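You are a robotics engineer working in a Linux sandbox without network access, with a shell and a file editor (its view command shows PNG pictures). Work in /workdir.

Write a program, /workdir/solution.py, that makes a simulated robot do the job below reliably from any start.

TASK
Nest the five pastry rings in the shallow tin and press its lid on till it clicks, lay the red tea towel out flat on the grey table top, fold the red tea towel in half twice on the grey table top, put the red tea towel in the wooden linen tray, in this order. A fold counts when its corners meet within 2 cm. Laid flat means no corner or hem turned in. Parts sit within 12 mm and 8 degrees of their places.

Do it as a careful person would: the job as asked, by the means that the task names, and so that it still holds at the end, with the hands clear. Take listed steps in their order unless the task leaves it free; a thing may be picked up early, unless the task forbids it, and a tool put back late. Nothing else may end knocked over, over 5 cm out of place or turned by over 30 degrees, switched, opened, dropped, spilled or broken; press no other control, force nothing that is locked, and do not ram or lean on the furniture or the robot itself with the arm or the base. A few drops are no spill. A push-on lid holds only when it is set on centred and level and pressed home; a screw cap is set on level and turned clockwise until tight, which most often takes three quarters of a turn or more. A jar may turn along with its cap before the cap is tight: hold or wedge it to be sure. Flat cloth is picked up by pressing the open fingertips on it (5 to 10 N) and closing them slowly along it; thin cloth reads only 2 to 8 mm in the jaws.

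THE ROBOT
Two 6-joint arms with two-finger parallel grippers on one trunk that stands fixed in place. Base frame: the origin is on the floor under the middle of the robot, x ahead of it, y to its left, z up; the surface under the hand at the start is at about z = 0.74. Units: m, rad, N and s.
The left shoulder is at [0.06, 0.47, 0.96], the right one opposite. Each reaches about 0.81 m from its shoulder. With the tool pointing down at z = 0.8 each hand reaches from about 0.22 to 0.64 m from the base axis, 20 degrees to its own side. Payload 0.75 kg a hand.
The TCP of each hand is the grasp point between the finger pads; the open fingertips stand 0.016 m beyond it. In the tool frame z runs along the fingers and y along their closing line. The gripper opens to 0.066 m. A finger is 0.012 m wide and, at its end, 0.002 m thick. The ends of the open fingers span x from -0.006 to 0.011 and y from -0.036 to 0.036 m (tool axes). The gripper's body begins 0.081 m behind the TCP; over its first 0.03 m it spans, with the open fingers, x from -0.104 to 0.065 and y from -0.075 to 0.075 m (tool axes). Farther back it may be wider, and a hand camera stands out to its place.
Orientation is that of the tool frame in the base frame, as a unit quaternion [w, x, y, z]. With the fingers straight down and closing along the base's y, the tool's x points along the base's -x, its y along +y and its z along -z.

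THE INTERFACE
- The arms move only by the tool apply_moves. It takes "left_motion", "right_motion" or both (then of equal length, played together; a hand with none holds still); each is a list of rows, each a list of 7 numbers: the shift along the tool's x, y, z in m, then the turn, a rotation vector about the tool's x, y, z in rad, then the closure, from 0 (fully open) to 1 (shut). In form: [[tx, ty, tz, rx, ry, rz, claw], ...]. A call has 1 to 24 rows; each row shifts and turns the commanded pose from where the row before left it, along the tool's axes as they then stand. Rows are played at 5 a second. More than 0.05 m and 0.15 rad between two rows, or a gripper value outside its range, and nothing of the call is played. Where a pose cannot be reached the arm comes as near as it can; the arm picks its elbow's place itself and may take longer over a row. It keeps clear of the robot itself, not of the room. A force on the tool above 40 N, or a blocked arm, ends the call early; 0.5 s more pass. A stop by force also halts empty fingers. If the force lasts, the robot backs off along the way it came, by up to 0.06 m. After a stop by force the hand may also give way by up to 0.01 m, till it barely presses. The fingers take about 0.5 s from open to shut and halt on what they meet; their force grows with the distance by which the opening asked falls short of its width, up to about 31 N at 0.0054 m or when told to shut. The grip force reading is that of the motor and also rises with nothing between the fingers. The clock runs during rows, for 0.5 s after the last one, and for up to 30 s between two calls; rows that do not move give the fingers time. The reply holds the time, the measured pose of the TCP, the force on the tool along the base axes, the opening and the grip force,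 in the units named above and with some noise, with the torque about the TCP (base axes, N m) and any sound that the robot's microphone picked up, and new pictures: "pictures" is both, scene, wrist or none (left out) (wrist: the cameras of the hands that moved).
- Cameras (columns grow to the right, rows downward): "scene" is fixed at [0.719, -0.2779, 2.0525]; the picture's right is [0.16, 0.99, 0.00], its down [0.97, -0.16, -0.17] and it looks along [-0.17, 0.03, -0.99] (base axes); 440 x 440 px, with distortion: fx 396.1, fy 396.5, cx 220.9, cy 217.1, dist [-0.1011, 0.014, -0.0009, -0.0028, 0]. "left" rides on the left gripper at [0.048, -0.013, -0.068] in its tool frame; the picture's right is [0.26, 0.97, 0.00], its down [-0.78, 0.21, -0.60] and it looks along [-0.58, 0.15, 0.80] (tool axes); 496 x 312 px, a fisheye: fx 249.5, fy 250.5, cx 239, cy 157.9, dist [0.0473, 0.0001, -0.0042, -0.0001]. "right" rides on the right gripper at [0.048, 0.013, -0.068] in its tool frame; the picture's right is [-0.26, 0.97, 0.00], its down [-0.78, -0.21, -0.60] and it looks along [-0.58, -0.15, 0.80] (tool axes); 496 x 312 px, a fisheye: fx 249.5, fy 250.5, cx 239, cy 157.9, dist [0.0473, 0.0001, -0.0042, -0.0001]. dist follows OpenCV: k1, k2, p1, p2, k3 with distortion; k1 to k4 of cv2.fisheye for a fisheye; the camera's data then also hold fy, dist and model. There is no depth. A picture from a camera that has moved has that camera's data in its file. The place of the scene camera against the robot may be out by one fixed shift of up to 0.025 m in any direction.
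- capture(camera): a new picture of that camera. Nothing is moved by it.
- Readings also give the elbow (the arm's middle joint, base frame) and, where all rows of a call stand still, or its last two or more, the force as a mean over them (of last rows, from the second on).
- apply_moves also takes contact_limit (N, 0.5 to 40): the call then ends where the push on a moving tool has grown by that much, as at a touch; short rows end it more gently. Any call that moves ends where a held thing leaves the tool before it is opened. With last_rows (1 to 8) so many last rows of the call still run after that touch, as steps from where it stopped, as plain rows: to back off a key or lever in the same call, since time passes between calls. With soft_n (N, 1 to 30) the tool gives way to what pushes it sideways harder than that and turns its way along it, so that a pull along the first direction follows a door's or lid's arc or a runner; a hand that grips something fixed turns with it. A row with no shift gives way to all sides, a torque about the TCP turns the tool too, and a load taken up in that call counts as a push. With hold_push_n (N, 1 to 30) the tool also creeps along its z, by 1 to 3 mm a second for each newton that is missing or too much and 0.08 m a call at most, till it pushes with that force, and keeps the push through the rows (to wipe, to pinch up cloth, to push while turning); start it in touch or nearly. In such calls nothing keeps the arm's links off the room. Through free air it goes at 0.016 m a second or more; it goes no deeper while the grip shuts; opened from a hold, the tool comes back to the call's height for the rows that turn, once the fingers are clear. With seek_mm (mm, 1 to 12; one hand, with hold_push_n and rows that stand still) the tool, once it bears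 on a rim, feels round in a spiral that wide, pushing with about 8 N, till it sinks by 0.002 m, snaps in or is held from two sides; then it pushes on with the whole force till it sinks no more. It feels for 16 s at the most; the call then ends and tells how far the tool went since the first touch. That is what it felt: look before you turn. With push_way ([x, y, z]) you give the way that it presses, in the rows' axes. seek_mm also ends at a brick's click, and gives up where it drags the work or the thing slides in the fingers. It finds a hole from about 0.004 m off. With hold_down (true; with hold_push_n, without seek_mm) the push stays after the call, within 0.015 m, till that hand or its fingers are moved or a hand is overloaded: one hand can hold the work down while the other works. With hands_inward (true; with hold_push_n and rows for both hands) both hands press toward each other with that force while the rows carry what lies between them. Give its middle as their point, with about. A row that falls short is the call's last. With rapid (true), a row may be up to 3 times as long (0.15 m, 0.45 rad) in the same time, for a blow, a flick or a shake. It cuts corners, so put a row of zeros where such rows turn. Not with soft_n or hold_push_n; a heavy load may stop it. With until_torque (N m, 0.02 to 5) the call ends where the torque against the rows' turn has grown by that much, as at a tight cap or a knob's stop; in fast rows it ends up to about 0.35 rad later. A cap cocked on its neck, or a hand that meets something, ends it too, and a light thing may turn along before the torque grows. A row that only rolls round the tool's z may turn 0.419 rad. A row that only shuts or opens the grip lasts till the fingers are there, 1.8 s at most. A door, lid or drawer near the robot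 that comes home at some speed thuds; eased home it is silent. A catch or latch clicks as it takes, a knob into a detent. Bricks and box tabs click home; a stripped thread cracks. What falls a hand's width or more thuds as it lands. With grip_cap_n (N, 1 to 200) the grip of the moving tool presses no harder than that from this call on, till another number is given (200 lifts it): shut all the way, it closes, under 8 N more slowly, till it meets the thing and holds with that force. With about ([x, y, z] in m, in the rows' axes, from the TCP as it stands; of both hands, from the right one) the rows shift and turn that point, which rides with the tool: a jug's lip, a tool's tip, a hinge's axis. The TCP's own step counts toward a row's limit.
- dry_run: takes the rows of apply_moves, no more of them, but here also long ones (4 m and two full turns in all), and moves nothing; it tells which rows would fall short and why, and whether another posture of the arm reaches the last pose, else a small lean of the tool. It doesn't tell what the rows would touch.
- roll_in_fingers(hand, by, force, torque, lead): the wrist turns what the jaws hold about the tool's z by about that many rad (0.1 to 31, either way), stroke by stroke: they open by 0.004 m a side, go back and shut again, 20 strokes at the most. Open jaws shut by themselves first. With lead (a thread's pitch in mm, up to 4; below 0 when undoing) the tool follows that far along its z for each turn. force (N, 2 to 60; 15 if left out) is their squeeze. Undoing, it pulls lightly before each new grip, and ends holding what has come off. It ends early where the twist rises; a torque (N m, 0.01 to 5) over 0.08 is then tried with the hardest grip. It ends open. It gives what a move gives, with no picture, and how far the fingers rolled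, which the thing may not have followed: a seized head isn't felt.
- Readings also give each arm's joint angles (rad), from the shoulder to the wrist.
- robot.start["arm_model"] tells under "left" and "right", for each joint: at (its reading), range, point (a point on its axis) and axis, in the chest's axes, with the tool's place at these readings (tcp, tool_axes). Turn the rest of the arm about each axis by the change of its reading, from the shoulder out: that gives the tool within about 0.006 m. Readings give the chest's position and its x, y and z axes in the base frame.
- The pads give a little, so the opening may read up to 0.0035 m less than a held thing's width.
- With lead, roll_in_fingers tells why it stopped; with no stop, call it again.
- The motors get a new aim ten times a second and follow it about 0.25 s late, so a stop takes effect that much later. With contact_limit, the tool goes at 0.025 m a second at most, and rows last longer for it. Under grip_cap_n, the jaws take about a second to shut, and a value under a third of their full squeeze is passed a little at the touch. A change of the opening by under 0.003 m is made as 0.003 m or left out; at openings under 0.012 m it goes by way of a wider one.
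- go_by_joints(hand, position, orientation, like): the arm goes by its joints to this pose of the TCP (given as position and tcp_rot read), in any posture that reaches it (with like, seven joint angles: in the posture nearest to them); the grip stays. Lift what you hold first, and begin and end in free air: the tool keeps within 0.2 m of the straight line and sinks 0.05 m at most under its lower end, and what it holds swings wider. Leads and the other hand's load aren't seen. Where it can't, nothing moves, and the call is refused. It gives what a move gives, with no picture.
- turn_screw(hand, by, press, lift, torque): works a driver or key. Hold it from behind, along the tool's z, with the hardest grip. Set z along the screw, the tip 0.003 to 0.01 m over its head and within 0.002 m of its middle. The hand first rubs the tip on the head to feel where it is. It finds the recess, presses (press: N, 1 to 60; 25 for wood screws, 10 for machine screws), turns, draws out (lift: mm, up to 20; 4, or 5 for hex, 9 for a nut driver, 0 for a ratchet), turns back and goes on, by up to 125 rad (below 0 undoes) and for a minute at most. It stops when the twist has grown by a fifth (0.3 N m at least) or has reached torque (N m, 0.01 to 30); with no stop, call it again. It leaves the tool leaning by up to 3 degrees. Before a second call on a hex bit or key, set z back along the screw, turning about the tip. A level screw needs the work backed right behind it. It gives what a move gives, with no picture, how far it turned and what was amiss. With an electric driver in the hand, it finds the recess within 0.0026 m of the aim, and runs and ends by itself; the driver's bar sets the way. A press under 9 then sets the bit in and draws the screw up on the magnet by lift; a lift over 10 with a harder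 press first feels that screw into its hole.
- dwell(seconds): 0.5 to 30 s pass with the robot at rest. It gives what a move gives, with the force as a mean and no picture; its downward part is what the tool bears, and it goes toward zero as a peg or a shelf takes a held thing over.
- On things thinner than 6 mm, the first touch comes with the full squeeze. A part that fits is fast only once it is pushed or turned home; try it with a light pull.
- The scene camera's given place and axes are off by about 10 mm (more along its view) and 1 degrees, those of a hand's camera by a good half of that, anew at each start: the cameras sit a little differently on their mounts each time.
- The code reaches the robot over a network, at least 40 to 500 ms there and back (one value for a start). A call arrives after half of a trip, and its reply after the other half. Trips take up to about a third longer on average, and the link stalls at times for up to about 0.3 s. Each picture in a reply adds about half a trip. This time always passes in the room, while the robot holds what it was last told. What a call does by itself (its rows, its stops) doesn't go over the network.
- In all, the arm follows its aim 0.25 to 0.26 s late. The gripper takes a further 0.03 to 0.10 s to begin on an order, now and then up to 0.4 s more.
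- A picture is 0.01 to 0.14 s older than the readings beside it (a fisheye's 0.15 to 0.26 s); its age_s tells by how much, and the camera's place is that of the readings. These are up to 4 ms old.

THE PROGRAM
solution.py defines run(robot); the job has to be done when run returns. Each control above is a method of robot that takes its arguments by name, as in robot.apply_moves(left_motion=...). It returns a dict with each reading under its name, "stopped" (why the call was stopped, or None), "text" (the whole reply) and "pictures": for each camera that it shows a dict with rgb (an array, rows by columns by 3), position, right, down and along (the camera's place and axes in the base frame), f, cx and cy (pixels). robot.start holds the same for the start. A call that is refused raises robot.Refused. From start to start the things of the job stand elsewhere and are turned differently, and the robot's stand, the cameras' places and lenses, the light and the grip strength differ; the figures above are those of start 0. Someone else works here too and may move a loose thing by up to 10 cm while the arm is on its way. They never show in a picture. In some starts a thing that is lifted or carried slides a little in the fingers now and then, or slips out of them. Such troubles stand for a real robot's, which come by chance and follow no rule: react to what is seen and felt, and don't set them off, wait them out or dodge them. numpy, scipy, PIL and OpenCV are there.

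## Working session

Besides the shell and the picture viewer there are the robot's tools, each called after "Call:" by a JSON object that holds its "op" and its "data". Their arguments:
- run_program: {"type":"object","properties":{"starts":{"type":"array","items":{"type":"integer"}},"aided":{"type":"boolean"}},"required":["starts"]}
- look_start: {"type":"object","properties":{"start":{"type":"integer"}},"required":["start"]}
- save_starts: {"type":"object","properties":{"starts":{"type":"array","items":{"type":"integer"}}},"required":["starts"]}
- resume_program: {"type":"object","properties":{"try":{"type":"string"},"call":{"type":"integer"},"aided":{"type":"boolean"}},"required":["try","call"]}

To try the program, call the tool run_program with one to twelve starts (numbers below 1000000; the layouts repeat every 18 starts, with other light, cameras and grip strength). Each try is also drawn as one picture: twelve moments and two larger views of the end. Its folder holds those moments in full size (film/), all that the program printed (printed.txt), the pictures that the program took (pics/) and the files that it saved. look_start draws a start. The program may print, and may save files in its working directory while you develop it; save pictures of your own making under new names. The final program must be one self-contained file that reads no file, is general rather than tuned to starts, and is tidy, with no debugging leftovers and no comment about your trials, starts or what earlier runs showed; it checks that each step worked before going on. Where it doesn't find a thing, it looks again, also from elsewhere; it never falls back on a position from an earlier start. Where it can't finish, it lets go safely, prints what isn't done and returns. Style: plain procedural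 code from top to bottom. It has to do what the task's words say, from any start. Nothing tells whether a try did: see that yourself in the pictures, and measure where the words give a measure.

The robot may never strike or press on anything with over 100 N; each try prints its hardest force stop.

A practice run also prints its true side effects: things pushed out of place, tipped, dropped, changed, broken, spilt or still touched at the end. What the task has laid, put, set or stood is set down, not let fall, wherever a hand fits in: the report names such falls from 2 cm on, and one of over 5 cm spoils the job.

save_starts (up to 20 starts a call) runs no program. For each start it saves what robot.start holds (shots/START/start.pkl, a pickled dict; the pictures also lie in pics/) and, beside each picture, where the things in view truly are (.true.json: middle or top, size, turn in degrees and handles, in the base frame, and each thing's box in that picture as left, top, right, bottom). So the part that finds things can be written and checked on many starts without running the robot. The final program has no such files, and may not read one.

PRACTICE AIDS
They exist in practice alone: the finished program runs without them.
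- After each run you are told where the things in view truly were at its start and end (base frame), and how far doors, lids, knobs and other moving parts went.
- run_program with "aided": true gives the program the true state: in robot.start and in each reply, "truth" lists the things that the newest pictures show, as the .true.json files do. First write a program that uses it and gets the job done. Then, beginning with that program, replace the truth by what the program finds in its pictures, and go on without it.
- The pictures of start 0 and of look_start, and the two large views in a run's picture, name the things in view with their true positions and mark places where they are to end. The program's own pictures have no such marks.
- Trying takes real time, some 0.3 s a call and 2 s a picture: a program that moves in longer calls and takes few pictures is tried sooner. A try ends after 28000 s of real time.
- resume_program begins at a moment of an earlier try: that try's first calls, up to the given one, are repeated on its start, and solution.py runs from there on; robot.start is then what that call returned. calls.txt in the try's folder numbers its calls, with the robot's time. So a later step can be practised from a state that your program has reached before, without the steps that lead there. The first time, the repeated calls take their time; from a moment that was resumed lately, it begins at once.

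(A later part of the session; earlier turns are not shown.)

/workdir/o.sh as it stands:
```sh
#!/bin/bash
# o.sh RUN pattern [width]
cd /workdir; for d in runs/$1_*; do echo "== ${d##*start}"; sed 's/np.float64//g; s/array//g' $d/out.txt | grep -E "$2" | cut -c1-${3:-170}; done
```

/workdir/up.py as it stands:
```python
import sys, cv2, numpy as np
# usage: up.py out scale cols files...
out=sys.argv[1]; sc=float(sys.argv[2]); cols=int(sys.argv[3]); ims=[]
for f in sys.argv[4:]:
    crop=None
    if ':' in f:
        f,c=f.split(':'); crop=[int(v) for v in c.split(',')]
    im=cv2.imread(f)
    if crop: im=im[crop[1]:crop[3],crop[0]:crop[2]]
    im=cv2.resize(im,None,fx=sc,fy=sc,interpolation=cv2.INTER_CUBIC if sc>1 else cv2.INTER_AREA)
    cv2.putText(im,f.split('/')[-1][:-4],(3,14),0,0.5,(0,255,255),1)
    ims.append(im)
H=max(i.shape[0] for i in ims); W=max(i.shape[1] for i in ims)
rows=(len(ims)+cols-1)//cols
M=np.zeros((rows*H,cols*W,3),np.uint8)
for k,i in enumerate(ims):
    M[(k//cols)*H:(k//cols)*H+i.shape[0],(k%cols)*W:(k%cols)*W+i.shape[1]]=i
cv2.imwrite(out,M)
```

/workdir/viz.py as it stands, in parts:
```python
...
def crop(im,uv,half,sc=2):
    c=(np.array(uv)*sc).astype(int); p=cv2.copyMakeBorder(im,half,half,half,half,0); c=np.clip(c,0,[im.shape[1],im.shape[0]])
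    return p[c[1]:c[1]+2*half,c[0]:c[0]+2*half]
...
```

```bash
cd /workdir; cat src/80_towel.py
```

```text
# ---------------------------------------------------------------- spreading the towel

HALF_GRIP = 0.146           # half the distance of the hands that hold a short edge by its corners


def table_views(places, distance=0.33):
    return [look_from({'right': overhead_pose('right', at_height(place, TABLE), distance, yaw)})['right']
            for *place, yaw in places]


def find_tray():
    for shift in (0.0, 0.06):
        views = table_views([(0.42, -0.58, 0), (0.52 - shift, -0.42 - shift, 10), (0.33 + shift, -0.36 - shift, 10)])
        tray = find_slab(TRAY, views, (0.1, -0.9), (0.8, -0.05))
        if tray:
            print('tray', tray[:2])  # dev
            return tray
    raise Trouble('the linen tray was not found')


def draw_tray(tray, distance):
    """Draw the tray so far to the left (or, below 0, to the right) with the fingertips inside its leading wall."""
    middle, yaw, _ = tray
    way = level(yaw + 90) * np.sign(level(yaw + 90)[1] * distance)
    start = at_height(middle + (TRAY[1] / 2 - 0.025) * way, TABLE + 0.017)
    end = start + 0.017 * way + [0, distance, 0]
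    first, last = (reaching('right', point, 0) for point in (start, end))
    fly('right', first, 0.84, claw=1)
    travel({'right': [reaching('right', start + 0.017 * way, 0), last]}, speed=0.06)
    travel({'right': [(last[0] - 0.008 * way, last[1]), (last[0] - 0.008 * way + 0.07 * UP, last[1])]}, speed=0.1)


def clear_lane():
    """Choose where the towel is to lie, beside the board, and draw the tray out of the way."""
    rest_hand('left')
    left = min(*slab_corners(S['board'])[:, 1], S['things']['tin'][0][1] - 0.036, 0.11)
    S['lane'] = left - 0.03 - TOWEL[1] / 2
    home = tray = find_tray()
    for _ in range(3):
        overlap = slab_corners(tray)[:, 1].max() - (S['lane'] - TOWEL[1] / 2 - 0.045)
        if overlap < 0:
            return
        draw_tray(tray, -overlap - 0.014)
        tray = find_tray()
        S['drawn'] = home[0][1] - tray[0][1]
    raise Trouble('the tray would not move aside')


def survey_lane():
    y = S['lane']
    views = table_views([(0.32, y + 0.08, 10), (0.62, y + 0.1, 30), (0.64, y - 0.1, 10), (0.36, y - 0.08, 0)], 0.3)
    S['charted'] = views  # dev
    return views, chart(views, (0.16, y - 0.3), (0.84, y + 0.26), step=0.002)


def draw_out_corners(corners):
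    """Draw the two near corners of the crumpled towel apart so that they lie flat."""
    for h in ('right', 'left'):
        tip, inward, _ = see_corners({h: (corners[h], -45 * SIDE[h], 0)})[h]
        corners[h] = np.array([0.248, S['lane'] + 0.16 * SIDE[h], CLOTH_TOP])
        slide({h: (tip + 0.022 * level(inward), corners[h] + 0.022 * level(inward))})
        if h == 'right':
            move(h, *overhead_pose(h, corners[h], 0.19, 0))


def swing_out(near):
    """Swing the hanging towel away from the robot, and draw it back until it lies flat with its near edge here."""
    y, far, room, aside = S['lane'], near + 0.40, 0.5, 0.0
    while slack('left', *reaching('left', np.array([far, y + aside + HALF_GRIP, TABLE + 0.535]), 45, room)) < 0.22:
        far, aside = (far, aside + 0.005) if aside < 0.02 else (far - 0.005, aside)
    carry([(0.32, y, TABLE + 0.15, 0)], HALF_GRIP)
    carry([(far - 0.28, y + aside, TABLE + 0.555, 0)], HALF_GRIP, room, rest=12)
    stroke = [(0.19, 0.555), (0.095, 0.55), (0.008, 0.54), (0.0, 0.535), (0.0, 0.495), (0.015, 0.41), (0.055, 0.34), (0.11, 0.28)]
    sweep([(far - back, y + aside, TABLE + z, 0) for back, z in stroke], HALF_GRIP, room)
    carry([(near + 0.135, y, TABLE + 0.13, 0), (near + 0.05, y, TABLE + 0.05, 0), (near + 0.036, y, TABLE + 0.03, 0),
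           (near + 0.046, y, TABLE + 0.02, 0)], HALF_GRIP, speed=0.12)


def lay_near_corners(near):
    """Let go of the held corners and press them out flat. The right one is soft and tends to stand on its tip,
    so the inner finger first pins the cloth beside it and draws that in."""
    width = 0.036

    def pose(h, out, lean=0, opening=width):
        outward, angle = level(135 * SIDE[h]), np.radians(lean)
        pin = np.array([near + 0.046, S['lane'] + SIDE[h] * HALF_GRIP, TABLE + 0.002]) + out * outward
        return leaning(h, pin + opening / 2 * (np.cos(angle) * outward + np.sin(angle) * UP), [45 * SIDE[h]], 135 * SIDE[h], lean)

    pinning = pose('right', 0, 20, 0)
    press = bear_down({'right': pinning}, 4)['right'] - pinning[0]
    open_outward({h: level(135 * SIDE[h]) for h in HANDS}, width)
    travel({'right': [(p + press, R) for p, R in (pose('right', -0.022, 20), pose('right', -0.022))]}, speed=0.06)
    starts = {'left': pose('left', -0.004), 'right': pose('right', -0.022)}
    aims = bear_down(starts, 4)
    travel({h: [(aims[h] + (pose(h, 0.006)[0] - p), pose(h, 0.006)[1])] for h, (p, R) in starts.items()}, speed=0.06)
    travel({h: [(tool(h)[0] + 0.06 * UP, tool(h)[1])] for h in HANDS}, speed=0.1)


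def measure_flat(plan):
    """The four corners of the towel, from the near left one round, and whether it lies flat between them."""
    outline = towel_outline(plan)
    found = [find_corner(plan, outermost(outline, way + 180), way, 0.03) for way in (-45, 45, 135, -135)]
    corners = np.array([tip for tip, _, _ in found])
    sides = norm(corners - np.roll(corners, -1, axis=0))
    tucked = [blunt(outline, way, plan['step']) for way in (-45, 45, 135, -135)]
    area = len(outline) * plan['step'] ** 2 / TOWEL.prod()
    print('flat?', corners[:, :2].round(3).tolist(), 'sides', sides.round(3), 'tucked', tucked, 'area %.2f' % area, 'scores', np.round([f[2] for f in found], 2))  # dev
    return corners, bool(np.all(sides > TOWEL[[1, 0, 1, 0]] - 0.025) and not any(tucked) and area > 0.94)


def spread_towel():
    """Lay the towel out flat. Returns its corners."""
    S['tag'] = 'flatten'  # dev
    views, plan = survey_lane()
    near = np.clip(find_back(views) - TOWEL[0] - 0.035, 0.215, 0.25)
    for _ in range(6):
        outline = towel_outline(plan)
        corners = {h: outermost(outline, 135 * SIDE[h]) for h in HANDS}
        if norm(corners['left'] - corners['right']) < 0.28:
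            draw_out_corners(corners)
        grip_corners({h: (corners[h], -45 * SIDE[h], 0) for h in HANDS}, {'left': 45, 'right': -45})
        try:
            swing_out(near)
            lay_near_corners(near)
        except Slip:
            put_cloth_down()
        rest_hand('left')
        _, plan = survey_lane()
        towel_truth('flat near %.3f' % near)  # dev
        corners, flat = measure_flat(plan)
        if flat:
            return corners
    raise Trouble('the towel would not lie flat')
```

```bash
cd /workdir; for s in 75 82; do ls runs/131_start$s/pics/*.png | tail -32 | xargs -n1 basename | tr '\n' ' '; echo; tail -1 runs/131_start$s/calls.txt; done; python3 t143.py 130; cat t143.py
```

```text
246_right.png 247_left.png 247_right.png 256_left.png 256_right.png 276_left.png 276_right.png 293_right.png 294_right.png 312_right.png 313_right.png 314_left.png 314_right.png 334_left.png 334_right.png 352_right.png 353_right.png 354_right.png 355_right.png 356_right.png 378_right.png 379_right.png 380_right.png 382_right.png 383_right.png 387_right.png 388_right.png 389_right.png 391_right.png 392_right.png 410_right.png 411_right.png 
366 787.4 s apply_moves
250_right.png 251_right.png 252_right.png 253_left.png 253_right.png 273_left.png 273_right.png 290_right.png 291_right.png 312_right.png 313_right.png 314_left.png 314_right.png 333_left.png 333_right.png 352_right.png 353_right.png 354_right.png 356_right.png 357_right.png 375_right.png 376_right.png 377_right.png 378_right.png 379_right.png 383_right.png 384_right.png 385_right.png 387_right.png 389_right.png 407_right.png 408_right.png 
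363 773.6 s apply_moves
36 fl1 |1 A -7,3,7     B -7,20,4    |2 A 5,2,0      B 4,-10,5    C 8,-5,5     [13/14] |Y A 5,2,1      B 1,-13,6    C -3,-9,5    [16/17]
39 fl1 |1 A -7,1,15    B -11,25,14  |2 A 4,3,7      B -1,-4,11   C 0,5,15     [9/16] |Y A -1,-1,6    B -2,-6,10   C -20,1,11   [20/23]
41 fl2 |1 A -12,-3,19  B -13,31,11  |2 A 6,4,7      B -5,-3,10   C -1,11,14   [14/18] |Y A 0,1,7      B -8,-4,9    C -17,5,14   [18/23]
43 fl3 |1 A 5,-10,3    B -8,17,15   |2 A -1,-7,1    B 6,-16,0    C 2,-13,11   [17/17]
44 fl1 |1 A -13,2,13   B -23,19,12  |2 A 7,6,3      B 32,-4,0    C 19,10,9    [32/32] |Y A -8,6,2     B 10,1,0     C -3,2,6     [18/18]
45 fl1 |1 A -21,1,16   B -15,23,7   |2 A 8,13,2     B 4,11,3     C 16,0,0     [16/16] |Y A -2,14,2    B -3,16,4    C 12,5,0     [19/19]
46 fl1 |1 A -8,-4,14   B -12,10,9   |2 A 6,3,5      B 5,0,7      C 6,1,8      [6/10] |Y A -12,1,16   B 1,-13,10   C -5,-9,17   [19/20]
47 fl1 |1 A 0,-12,11   B -22,11,4   |2 A -6,0,7     B -1,3,8     C 0,1,10     [6/10] |Y A -6,0,6     B -6,4,7     C -8,-8,6    [13/13]
48 fl1 |1 A -6,-1,13   B -17,12,3   |2 A 6,0,7      B 11,2,8     C 4,3,23     [11/24] |Y A -1,-1,5    B 0,-2,9     C -11,-5,17  [12/21]
49 fl1 |1 A -7,0,17    B -13,18,4   |2 A 5,-1,1     B 13,-6,6    C 12,-5,7    [15/16] |Y A 4,7,4      B -15,5,9    C -20,4,8    [23/24]
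61 fl1 |1 A 4,-10,18   B -2,16,10   |2 A 4,-8,1     B 5,-24,2    C 9,-10,5    [24/24] |Y A 0,-11,0    B -1,-21,2   C -15,-6,9   [21/22]
72 fl1 |1 A -11,8,17   B -9,21,16   |2 A 12,5,0     B 37,-24,0   C 35,-9,2    [44/44] |Y A 7,3,0      B 29,-26,0   C 7,-15,3    [39/39]
import sys,glob,pickle,re
from lib import *
for d in sorted(glob.glob('runs/%s_start*'%sys.argv[1])):
    if not os.path.exists(d+'/state.pkl'): continue
    st=pickle.load(open(d+'/state.pkl','rb')); P=st.get('pairs',[]); out=open(d+'/out.txt').read()
    ways=[(float(a),float(b)) for a,b in re.findall(r'\[([\d.]+)\] folded .*\] (\S+)',out)]
    s='%s fl%d'%(d[-2:],out.count('flat?'))
    f=lambda v:'%d,%d,%d'%tuple(mm(v))
    for tag,t,c,tp in P:
        if tag=='FOLD1': s+=' |1 A %-10s B %-10s'%(f(c[0]-c[3]),f(c[1]-c[2]))
        if tag in ('FOLD2','TRAY'):
            w=[w for w in ways if w[0]<=t+0.1][-1][1]; a=w+90 if tag=='FOLD2' else w
            M=np.array([level(a),level(a+90),UP])
            s+=' |%s A %-10s B %-10s C %-10s'%(tag[-1],*(f(M@(c[k]-c[3])) for k in range(3)))+' [%d/%d]'%(round(1000*max(norm((p-q)[:2]) for p in c for q in c)),round(1000*max(norm(p-q) for p in c for q in c)))
    print(s)
```

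```bash
cd /workdir; A=runs/131_start75/pics; B=runs/131_start82/pics; python3 up.py v/a.png 0.8 4 $A/276_left.png $A/276_right.png $A/293_right.png $A/294_right.png $A/314_left.png $A/314_right.png $A/334_right.png $A/352_right.png  $B/273_left.png $B/273_right.png $B/290_right.png $B/291_right.png $B/314_left.png $B/314_right.png $B/333_right.png $B/352_right.png
```

```text
(no output)
```

View /workdir/v/a.png

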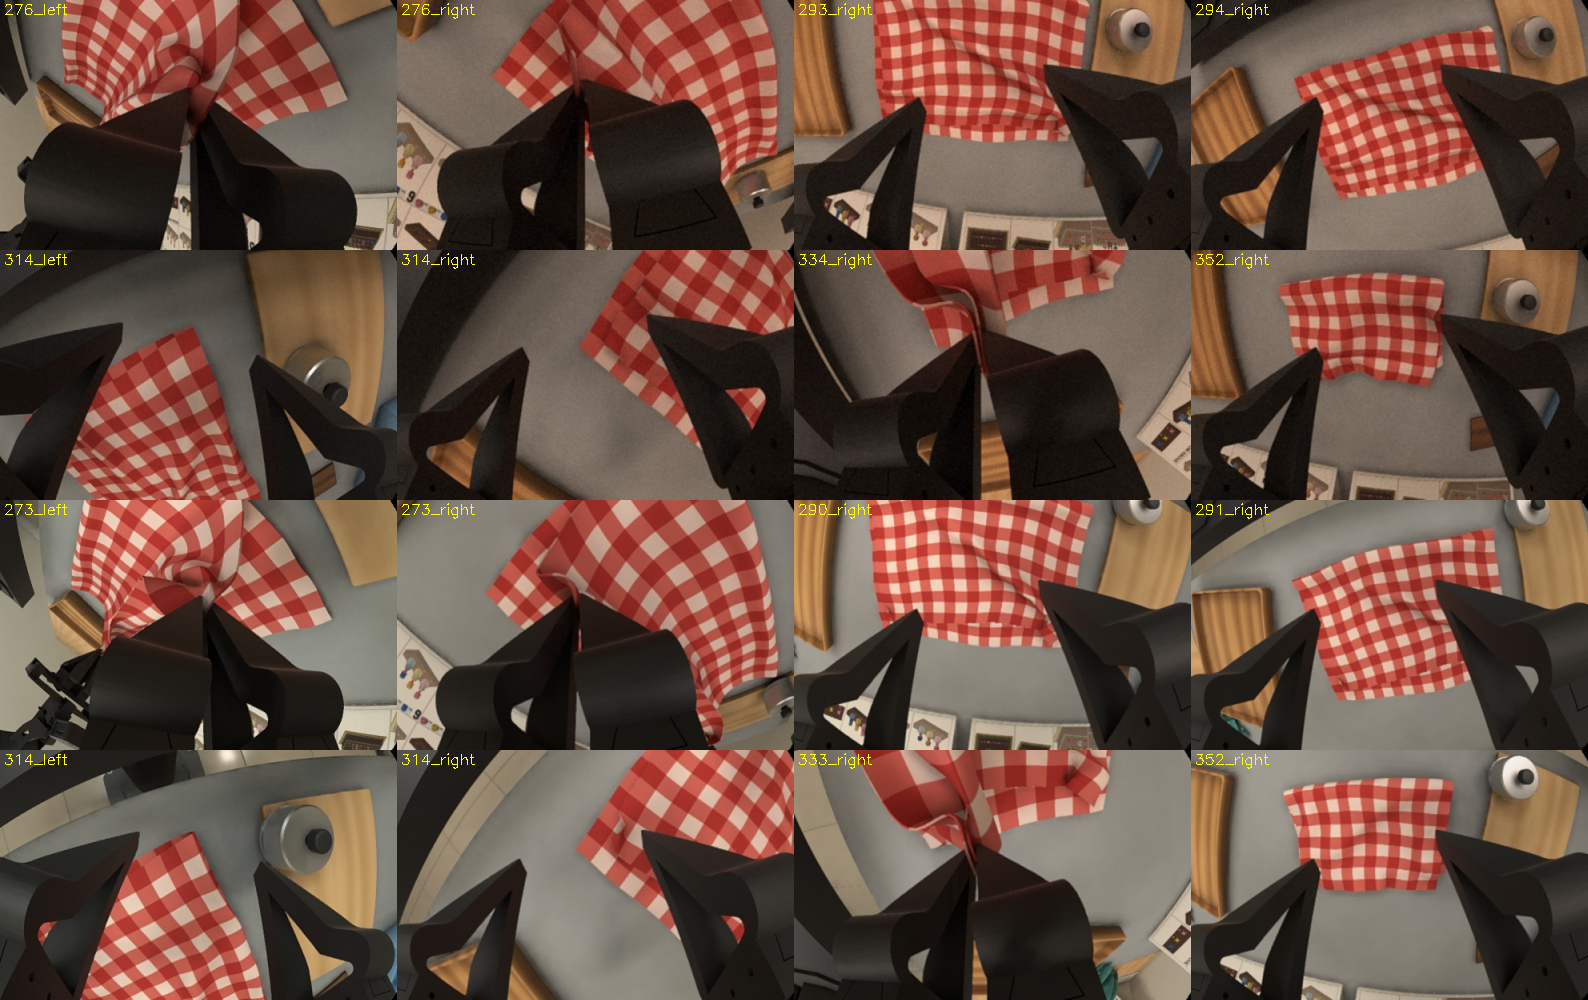

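```bash
cd /workdir; ./o.sh 127 'level|pin off' 100; echo; ./o.sh 130 'pin off' 100 | paste - - - ; for r in 127 128 129; do python3 t143.py $r; echo; done
```

```text
== 61
[72.9] level [0.     0.0135 0.    ]
[516.2] pin off [0, 0, 2]
[626.8] pin off [0, -1, 4]
== 62
[79.7] level [0.     0.0014 0.    ]
[617.9] pin off [0, 1, 3]
[765.1] pin off [-1, 0, 6]
== 63
[70.5] level [ 0.     -0.0039  0.    ]
[478.4] pin off [-1, -1, 3]
[588.8] pin off [2, 1, 11]
== 64
[69.4] level [0.    0.006 0.   ]
[505.6] pin off [0, 0, 6]
[607.4] pin off [-1, 1, 6]
== 65
[70.3] level [ 0.    -0.001  0.   ]
[521.8] pin off [1, 0, 4]
[645.3] pin off [1, -1, 7]
== 66
[73.5] level [ 0.     -0.0087  0.    ]
[557.3] pin off [-2, 0, 5]
== 67
[70.0] level [ 0.     -0.0007  0.    ]
[497.8] pin off [1, 0, 3]
[608.7] pin off [0, -1, 3]
== 68
[73.1] level [0.     0.0054 0.    ]
[499.2] pin off [-1, -1, 2]
[602.2] pin off [0, -1, 3]
== 69
[73.0] level [0.     0.0003 0.    ]
[567.8] pin off [1, 0, 3]
[681.7] pin off [1, -1, 9]
== 70
[69.0] level [0.     0.0021 0.    ]
[503.9] pin off [-1, 0, 4]
[600.5] pin off [-1, 0, 4]
== 71
[80.8] level [ 0.     -0.0028  0.    ]
[603.3] pin off [1, 0, 6]
[747.6] pin off [0, 0, 8]
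== 72
[75.9] level [0.     0.0038 0.    ]
[805.9] pin off [0, 0, 3]
[929.1] pin off [-1, -1, 6]

== 36	[211.7] pin off [0, 2, 4]	[326.1] pin off [-1, 0, 7]
== 39	[239.3] pin off [-1, 0, 4]	[369.7] pin off [1, 2, 10]
== 41	[275.5] pin off [0, 1, 3]	[384.1] pin off [0, 1, 9]
== 43	[357.8] pin off [3, -1, 8]	[472.8] pin off [2, 2, 10]
== 44	[220.9] pin off [-2, -2, 4]	[346.7] pin off [2, 1, 9]
== 45	[204.2] pin off [-1, 0, 3]	[322.3] pin off [-1, 1, 8]
== 46	[198.0] pin off [-1, 0, 5]	[310.6] pin off [1, 2, 7]
== 47	[201.1] pin off [-1, 1, 4]	[323.1] pin off [-1, 0, 7]
== 48	[213.7] pin off [0, -2, 1]	[335.0] pin off [0, -1, 6]
== 49	[201.4] pin off [-1, 0, 3]	[319.1] pin off [0, 0, 6]
== 61	[202.8] pin off [2, 1, 8]	[318.0] pin off [4, 1, 12]
== 72	[227.0] pin off [0, 1, 4]	[352.0] pin off [5, 0, 11]
61 fl1 |1 A -11,-4,13  B -6,13,3    |2 A 2,7,2      B 15,6,6     C 13,8,7     [16/17] |Y A -4,5,2     B 4,5,7      C 4,2,9      [9/11]
62 fl1 |1 A -13,0,13   B -15,13,1   |2 A 6,9,6      B 8,12,9     C 10,13,9    [17/19] |Y A -4,6,6     B -2,10,12   C -13,6,9    [14/17]
64 fl1 |1 A -8,-5,13   B -5,17,8    |2 A 0,4,2      B 3,0,12     C 4,11,6     [11/13] |Y A -2,3,2     B 0,-2,12    C -8,3,6     [10/12]
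65 fl1 |1 A -7,-1,12   B -8,16,16   |2 A 3,-2,6     B 6,-6,9     C -1,2,15    [11/15] |Y A -2,-4,7    B 1,-3,9     C -10,0,15   [12/18]
67 fl1 |1 A -12,-6,14  B -7,7,14    |2 A -1,6,5     B 12,9,5     C 6,10,7     [15/16] |Y A -4,8,4     B 4,13,6     C -17,-2,4   [26/26]
69 fl1 |1 A -13,-8,17  B -29,23,14  |2 A 0,7,3      B 8,8,5      C 2,-4,3     [13/13] |Y A -4,1,2     B 4,8,12     C -5,-16,0   [26/28]
70 fl1 |1 A -12,-4,14  B -8,11,14   |2 A -1,7,8     B 2,9,9      C 0,14,9     [14/17] |Y A -4,7,7     B 2,9,8      C -28,18,9   [33/34]
71 fl1 |1 A -8,-7,16   B -15,8,14   |2 A -2,3,4     B 24,8,0     C 13,8,12    [26/26] |Y A -3,3,4     B 28,1,0     C -5,-2,8    [33/34]
72 fl3 |1 A -12,-15,19 B -18,8,12   |2 A -3,7,8     B 7,6,10     C -1,10,11   [10/15] |Y A -9,5,7     B -2,11,7    C -17,16,8   [23/25]

38 fl1 |1 A -14,2,17   B -9,13,13   |2 A 11,5,3     B 7,-4,6     C 1,15,12    [20/21] |Y A 0,4,3      B -6,-6,4    C -16,13,12  [21/24]
61 fl1 |1 A 5,-4,1     B 0,20,12    |2 A 0,-7,1     B -1,-18,3   C 5,10,33    [29/42]
62 fl1 |1 A -8,4,10    B -15,23,11  |2 A 6,5,5      B -8,5,4     C 5,6,7      [14/14] |Y A -1,4,7     B -20,5,3    C -9,1,5     [21/21]
63 fl1 |1 A -8,2,13    B -14,34,24  |2 A 8,2,0      B 11,-4,2    C 6,14,12    [18/21] |Y A 8,3,3      B 10,-2,5    C -6,15,10   [23/24]
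64 fl1 |1 A -8,2,13    B -7,33,21   |2 A 7,0,2      B 8,-9,3     C 8,4,6      [13/13] |Y A 4,3,4      B 7,-6,6     C -7,-1,8    [15/15]
65 fl1 |1 A -11,2,14   B -7,25,17   |2 A 8,4,3      B 13,-5,8    C 14,12,6    [19/20] |Y A 10,3,0     B 12,-5,3    C -1,1,4     [14/14]
66 fl1 |1 A -18,0,16   B -24,15,10  |2 A 7,11,3     B 31,34,0    C 26,14,6    [46/46] |Y A -1,10,4    B 10,45,12   C -2,10,19   [46/48]
67 fl1 |1 A -15,0,14   B -13,21,11  |2 A 7,9,5      B 2,7,10     C 3,13,11    [13/17] |Y A 2,6,3      B 1,6,11     C -15,5,6    [17/18]
69 fl1 |1 A -5,-6,19   B -5,13,12   |2 A 3,-3,1     B 15,-12,3   C 14,-5,4    [19/19] |Y A -3,-5,1    B 9,-20,0    C -5,-22,2   [23/23]
70 fl1 |1 A -9,-1,13   B -16,25,19  |2 A 6,5,5      B 15,0,8     C 11,14,8    [18/20] |Y A -1,6,2     B 7,3,4      C -11,6,7    [18/18]
71 fl2 |1 A -13,2,14   B -9,13,12   |2 A 6,7,4      B 8,3,7      C 9,8,7      [12/14]
72 fl5

36 fl0
38 fl0
39 fl0
46 fl0
47 fl0
49 fl0
53 fl0
62 fl0
63 fl0
64 fl0
71 fl0
72 fl0
```

```bash
cd /workdir; A=runs/131_start75/pics; B=runs/131_start82/pics; python3 up.py v/a.png 2.5 3 $A/276_left.png:150,20,450,220 $A/293_right.png:200,50,496,250 $A/334_right.png:200,0,496,200  $B/273_left.png:150,20,450,220 $B/290_right.png:200,50,496,250 $B/333_right.png:200,0,496,200
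```

```text
(no output)
```

View /workdir/v/a.png

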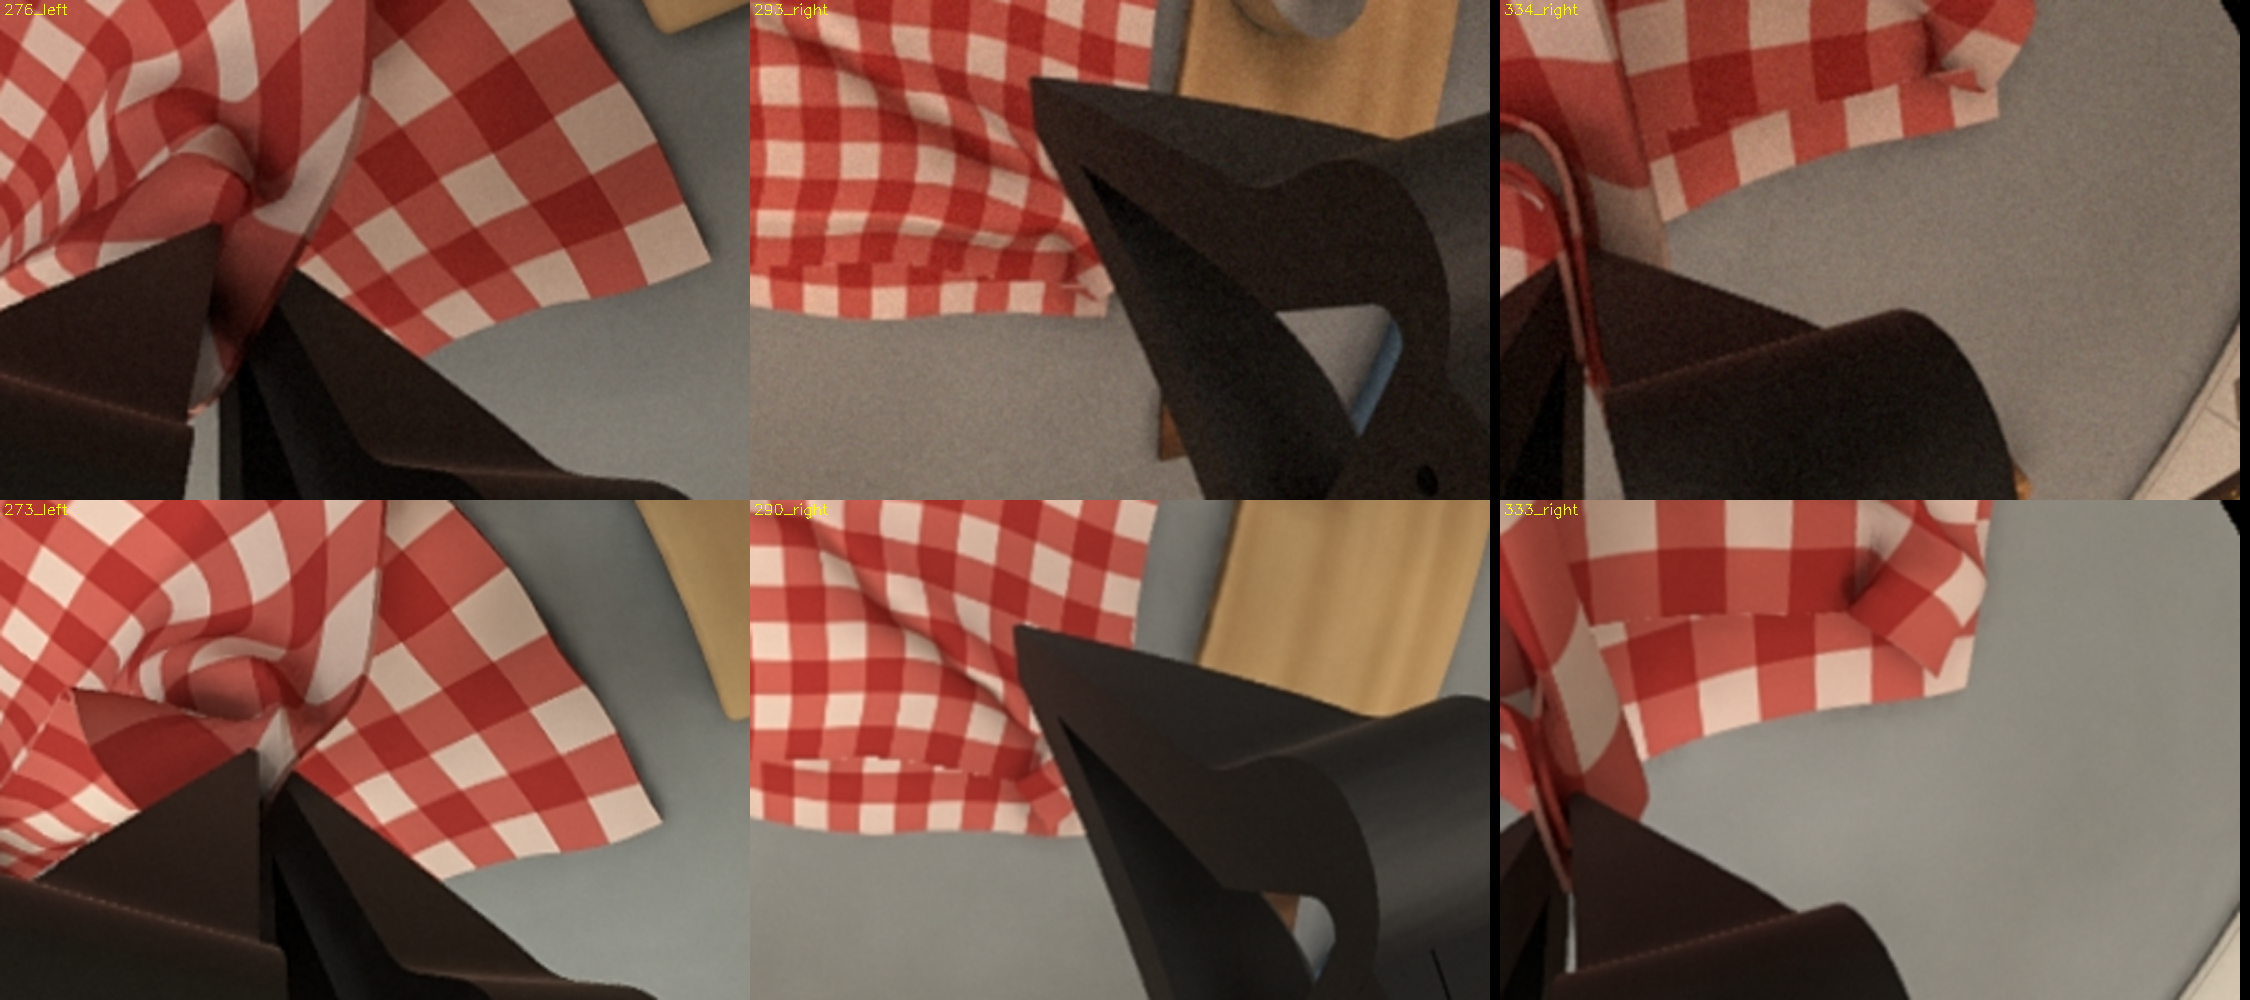

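```bash
cd /workdir; cat > t180.py <<'EOF'
import sys,glob,os,re,json,cv2,numpy as np
run=sys.argv[1]; which=[int(k) for k in sys.argv[2].split(',')]; hand=sys.argv[3]; sc=float(sys.argv[4]); crop=[int(v) for v in sys.argv[5].split(',')]
ims=[]
for d in sorted(glob.glob('runs/%s_start*'%run)):
    both=sorted(int(os.path.basename(f).split('_')[0]) for f in glob.glob(d+'/pics/*_left.png') if os.path.exists(f.replace('_left','_right')))
    if len(both)<14: continue
    for k in which:
        im=cv2.imread(d+'/pics/%03d_%s.png'%(both[k],hand))[crop[1]:crop[3],crop[0]:crop[2]]
        im=cv2.resize(im,None,fx=sc,fy=sc,interpolation=cv2.INTER_CUBIC)
        cv2.putText(im,'%s %d'%(d[-2:],both[k]),(3,14),0,0.5,(0,255,255),1); ims.append(im)
cols=int(sys.argv[6]); H,W=ims[0].shape[:2]; rows=(len(ims)+cols-1)//cols
M=np.zeros((rows*H,cols*W,3),np.uint8)
for k,i in enumerate(ims): M[(k//cols)*H:(k//cols)*H+H,(k%cols)*W:(k%cols)*W+W]=i
cv2.imwrite('v/a.png',M)
EOF
python3 t180.py 131 -4,-3 left 1.1 130,10,430,230 6
```

```text
(no output)
```

View /workdir/v/a.png

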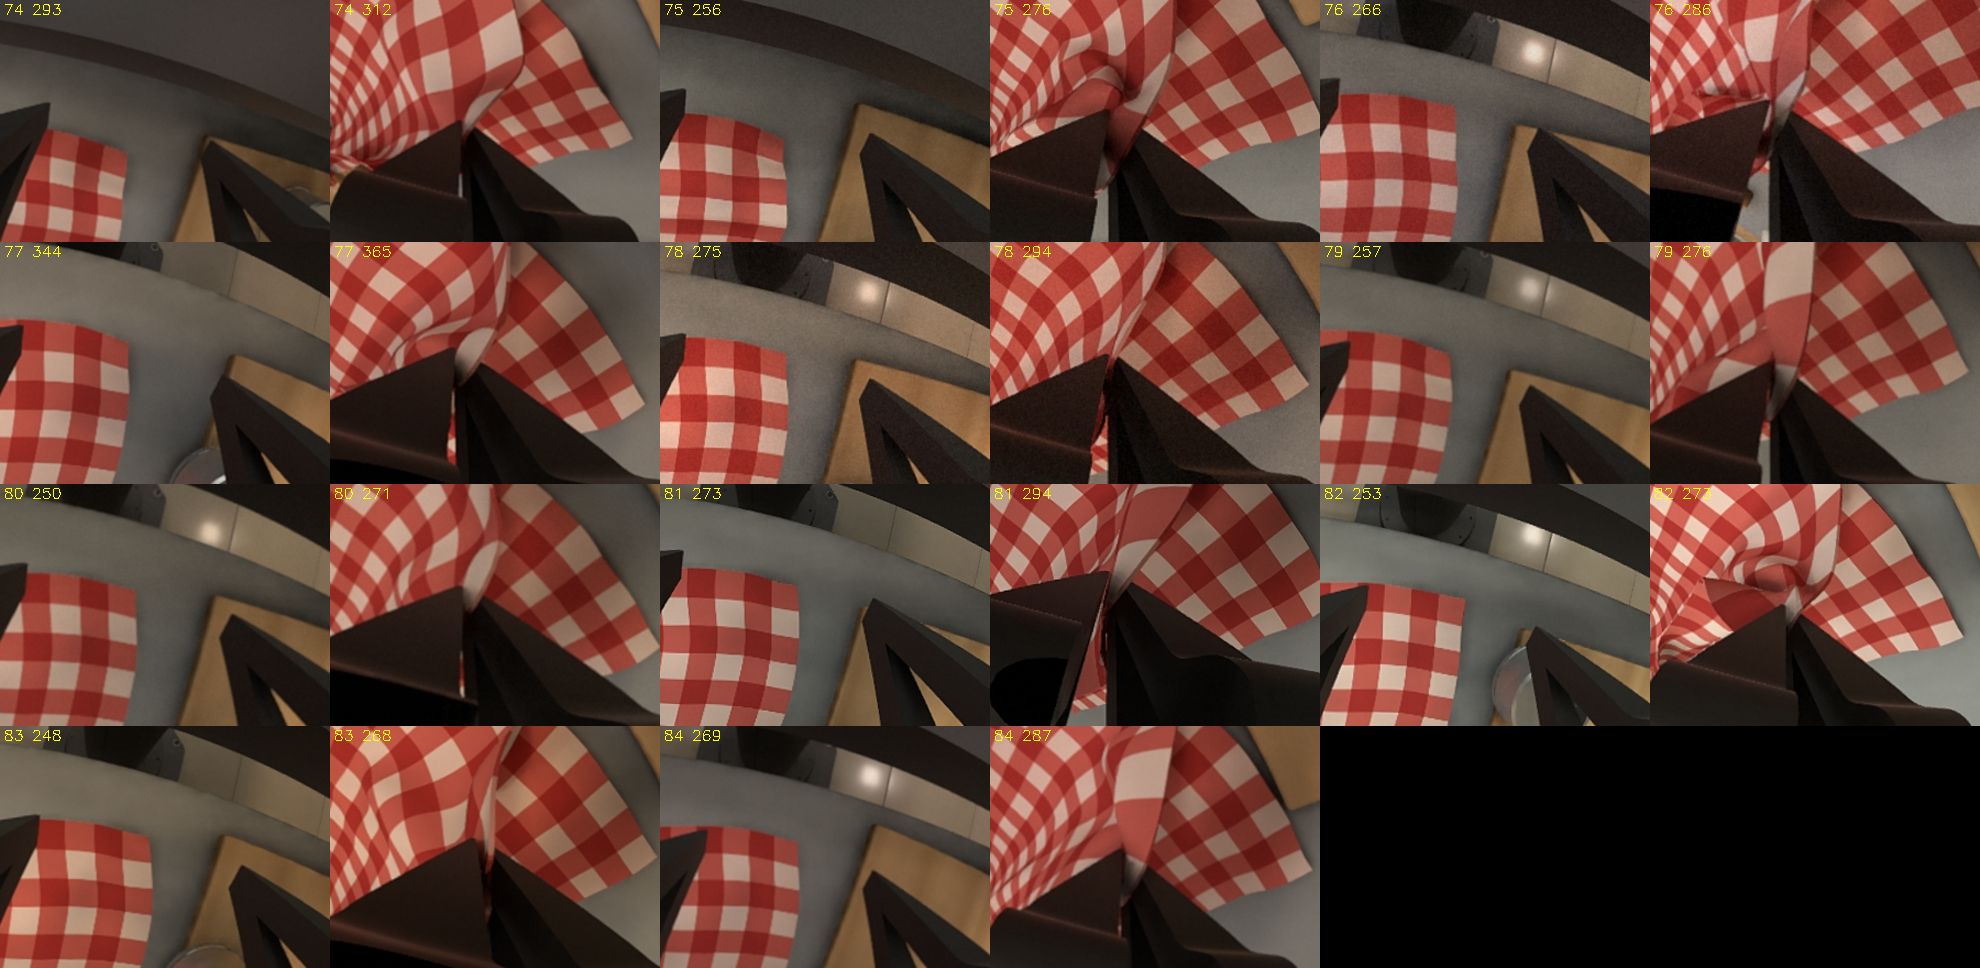

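```bash
cd /workdir; python3 t180.py 131 -2,-1 right 1.1 170,0,470,220 6
```

```text
(no output)
```

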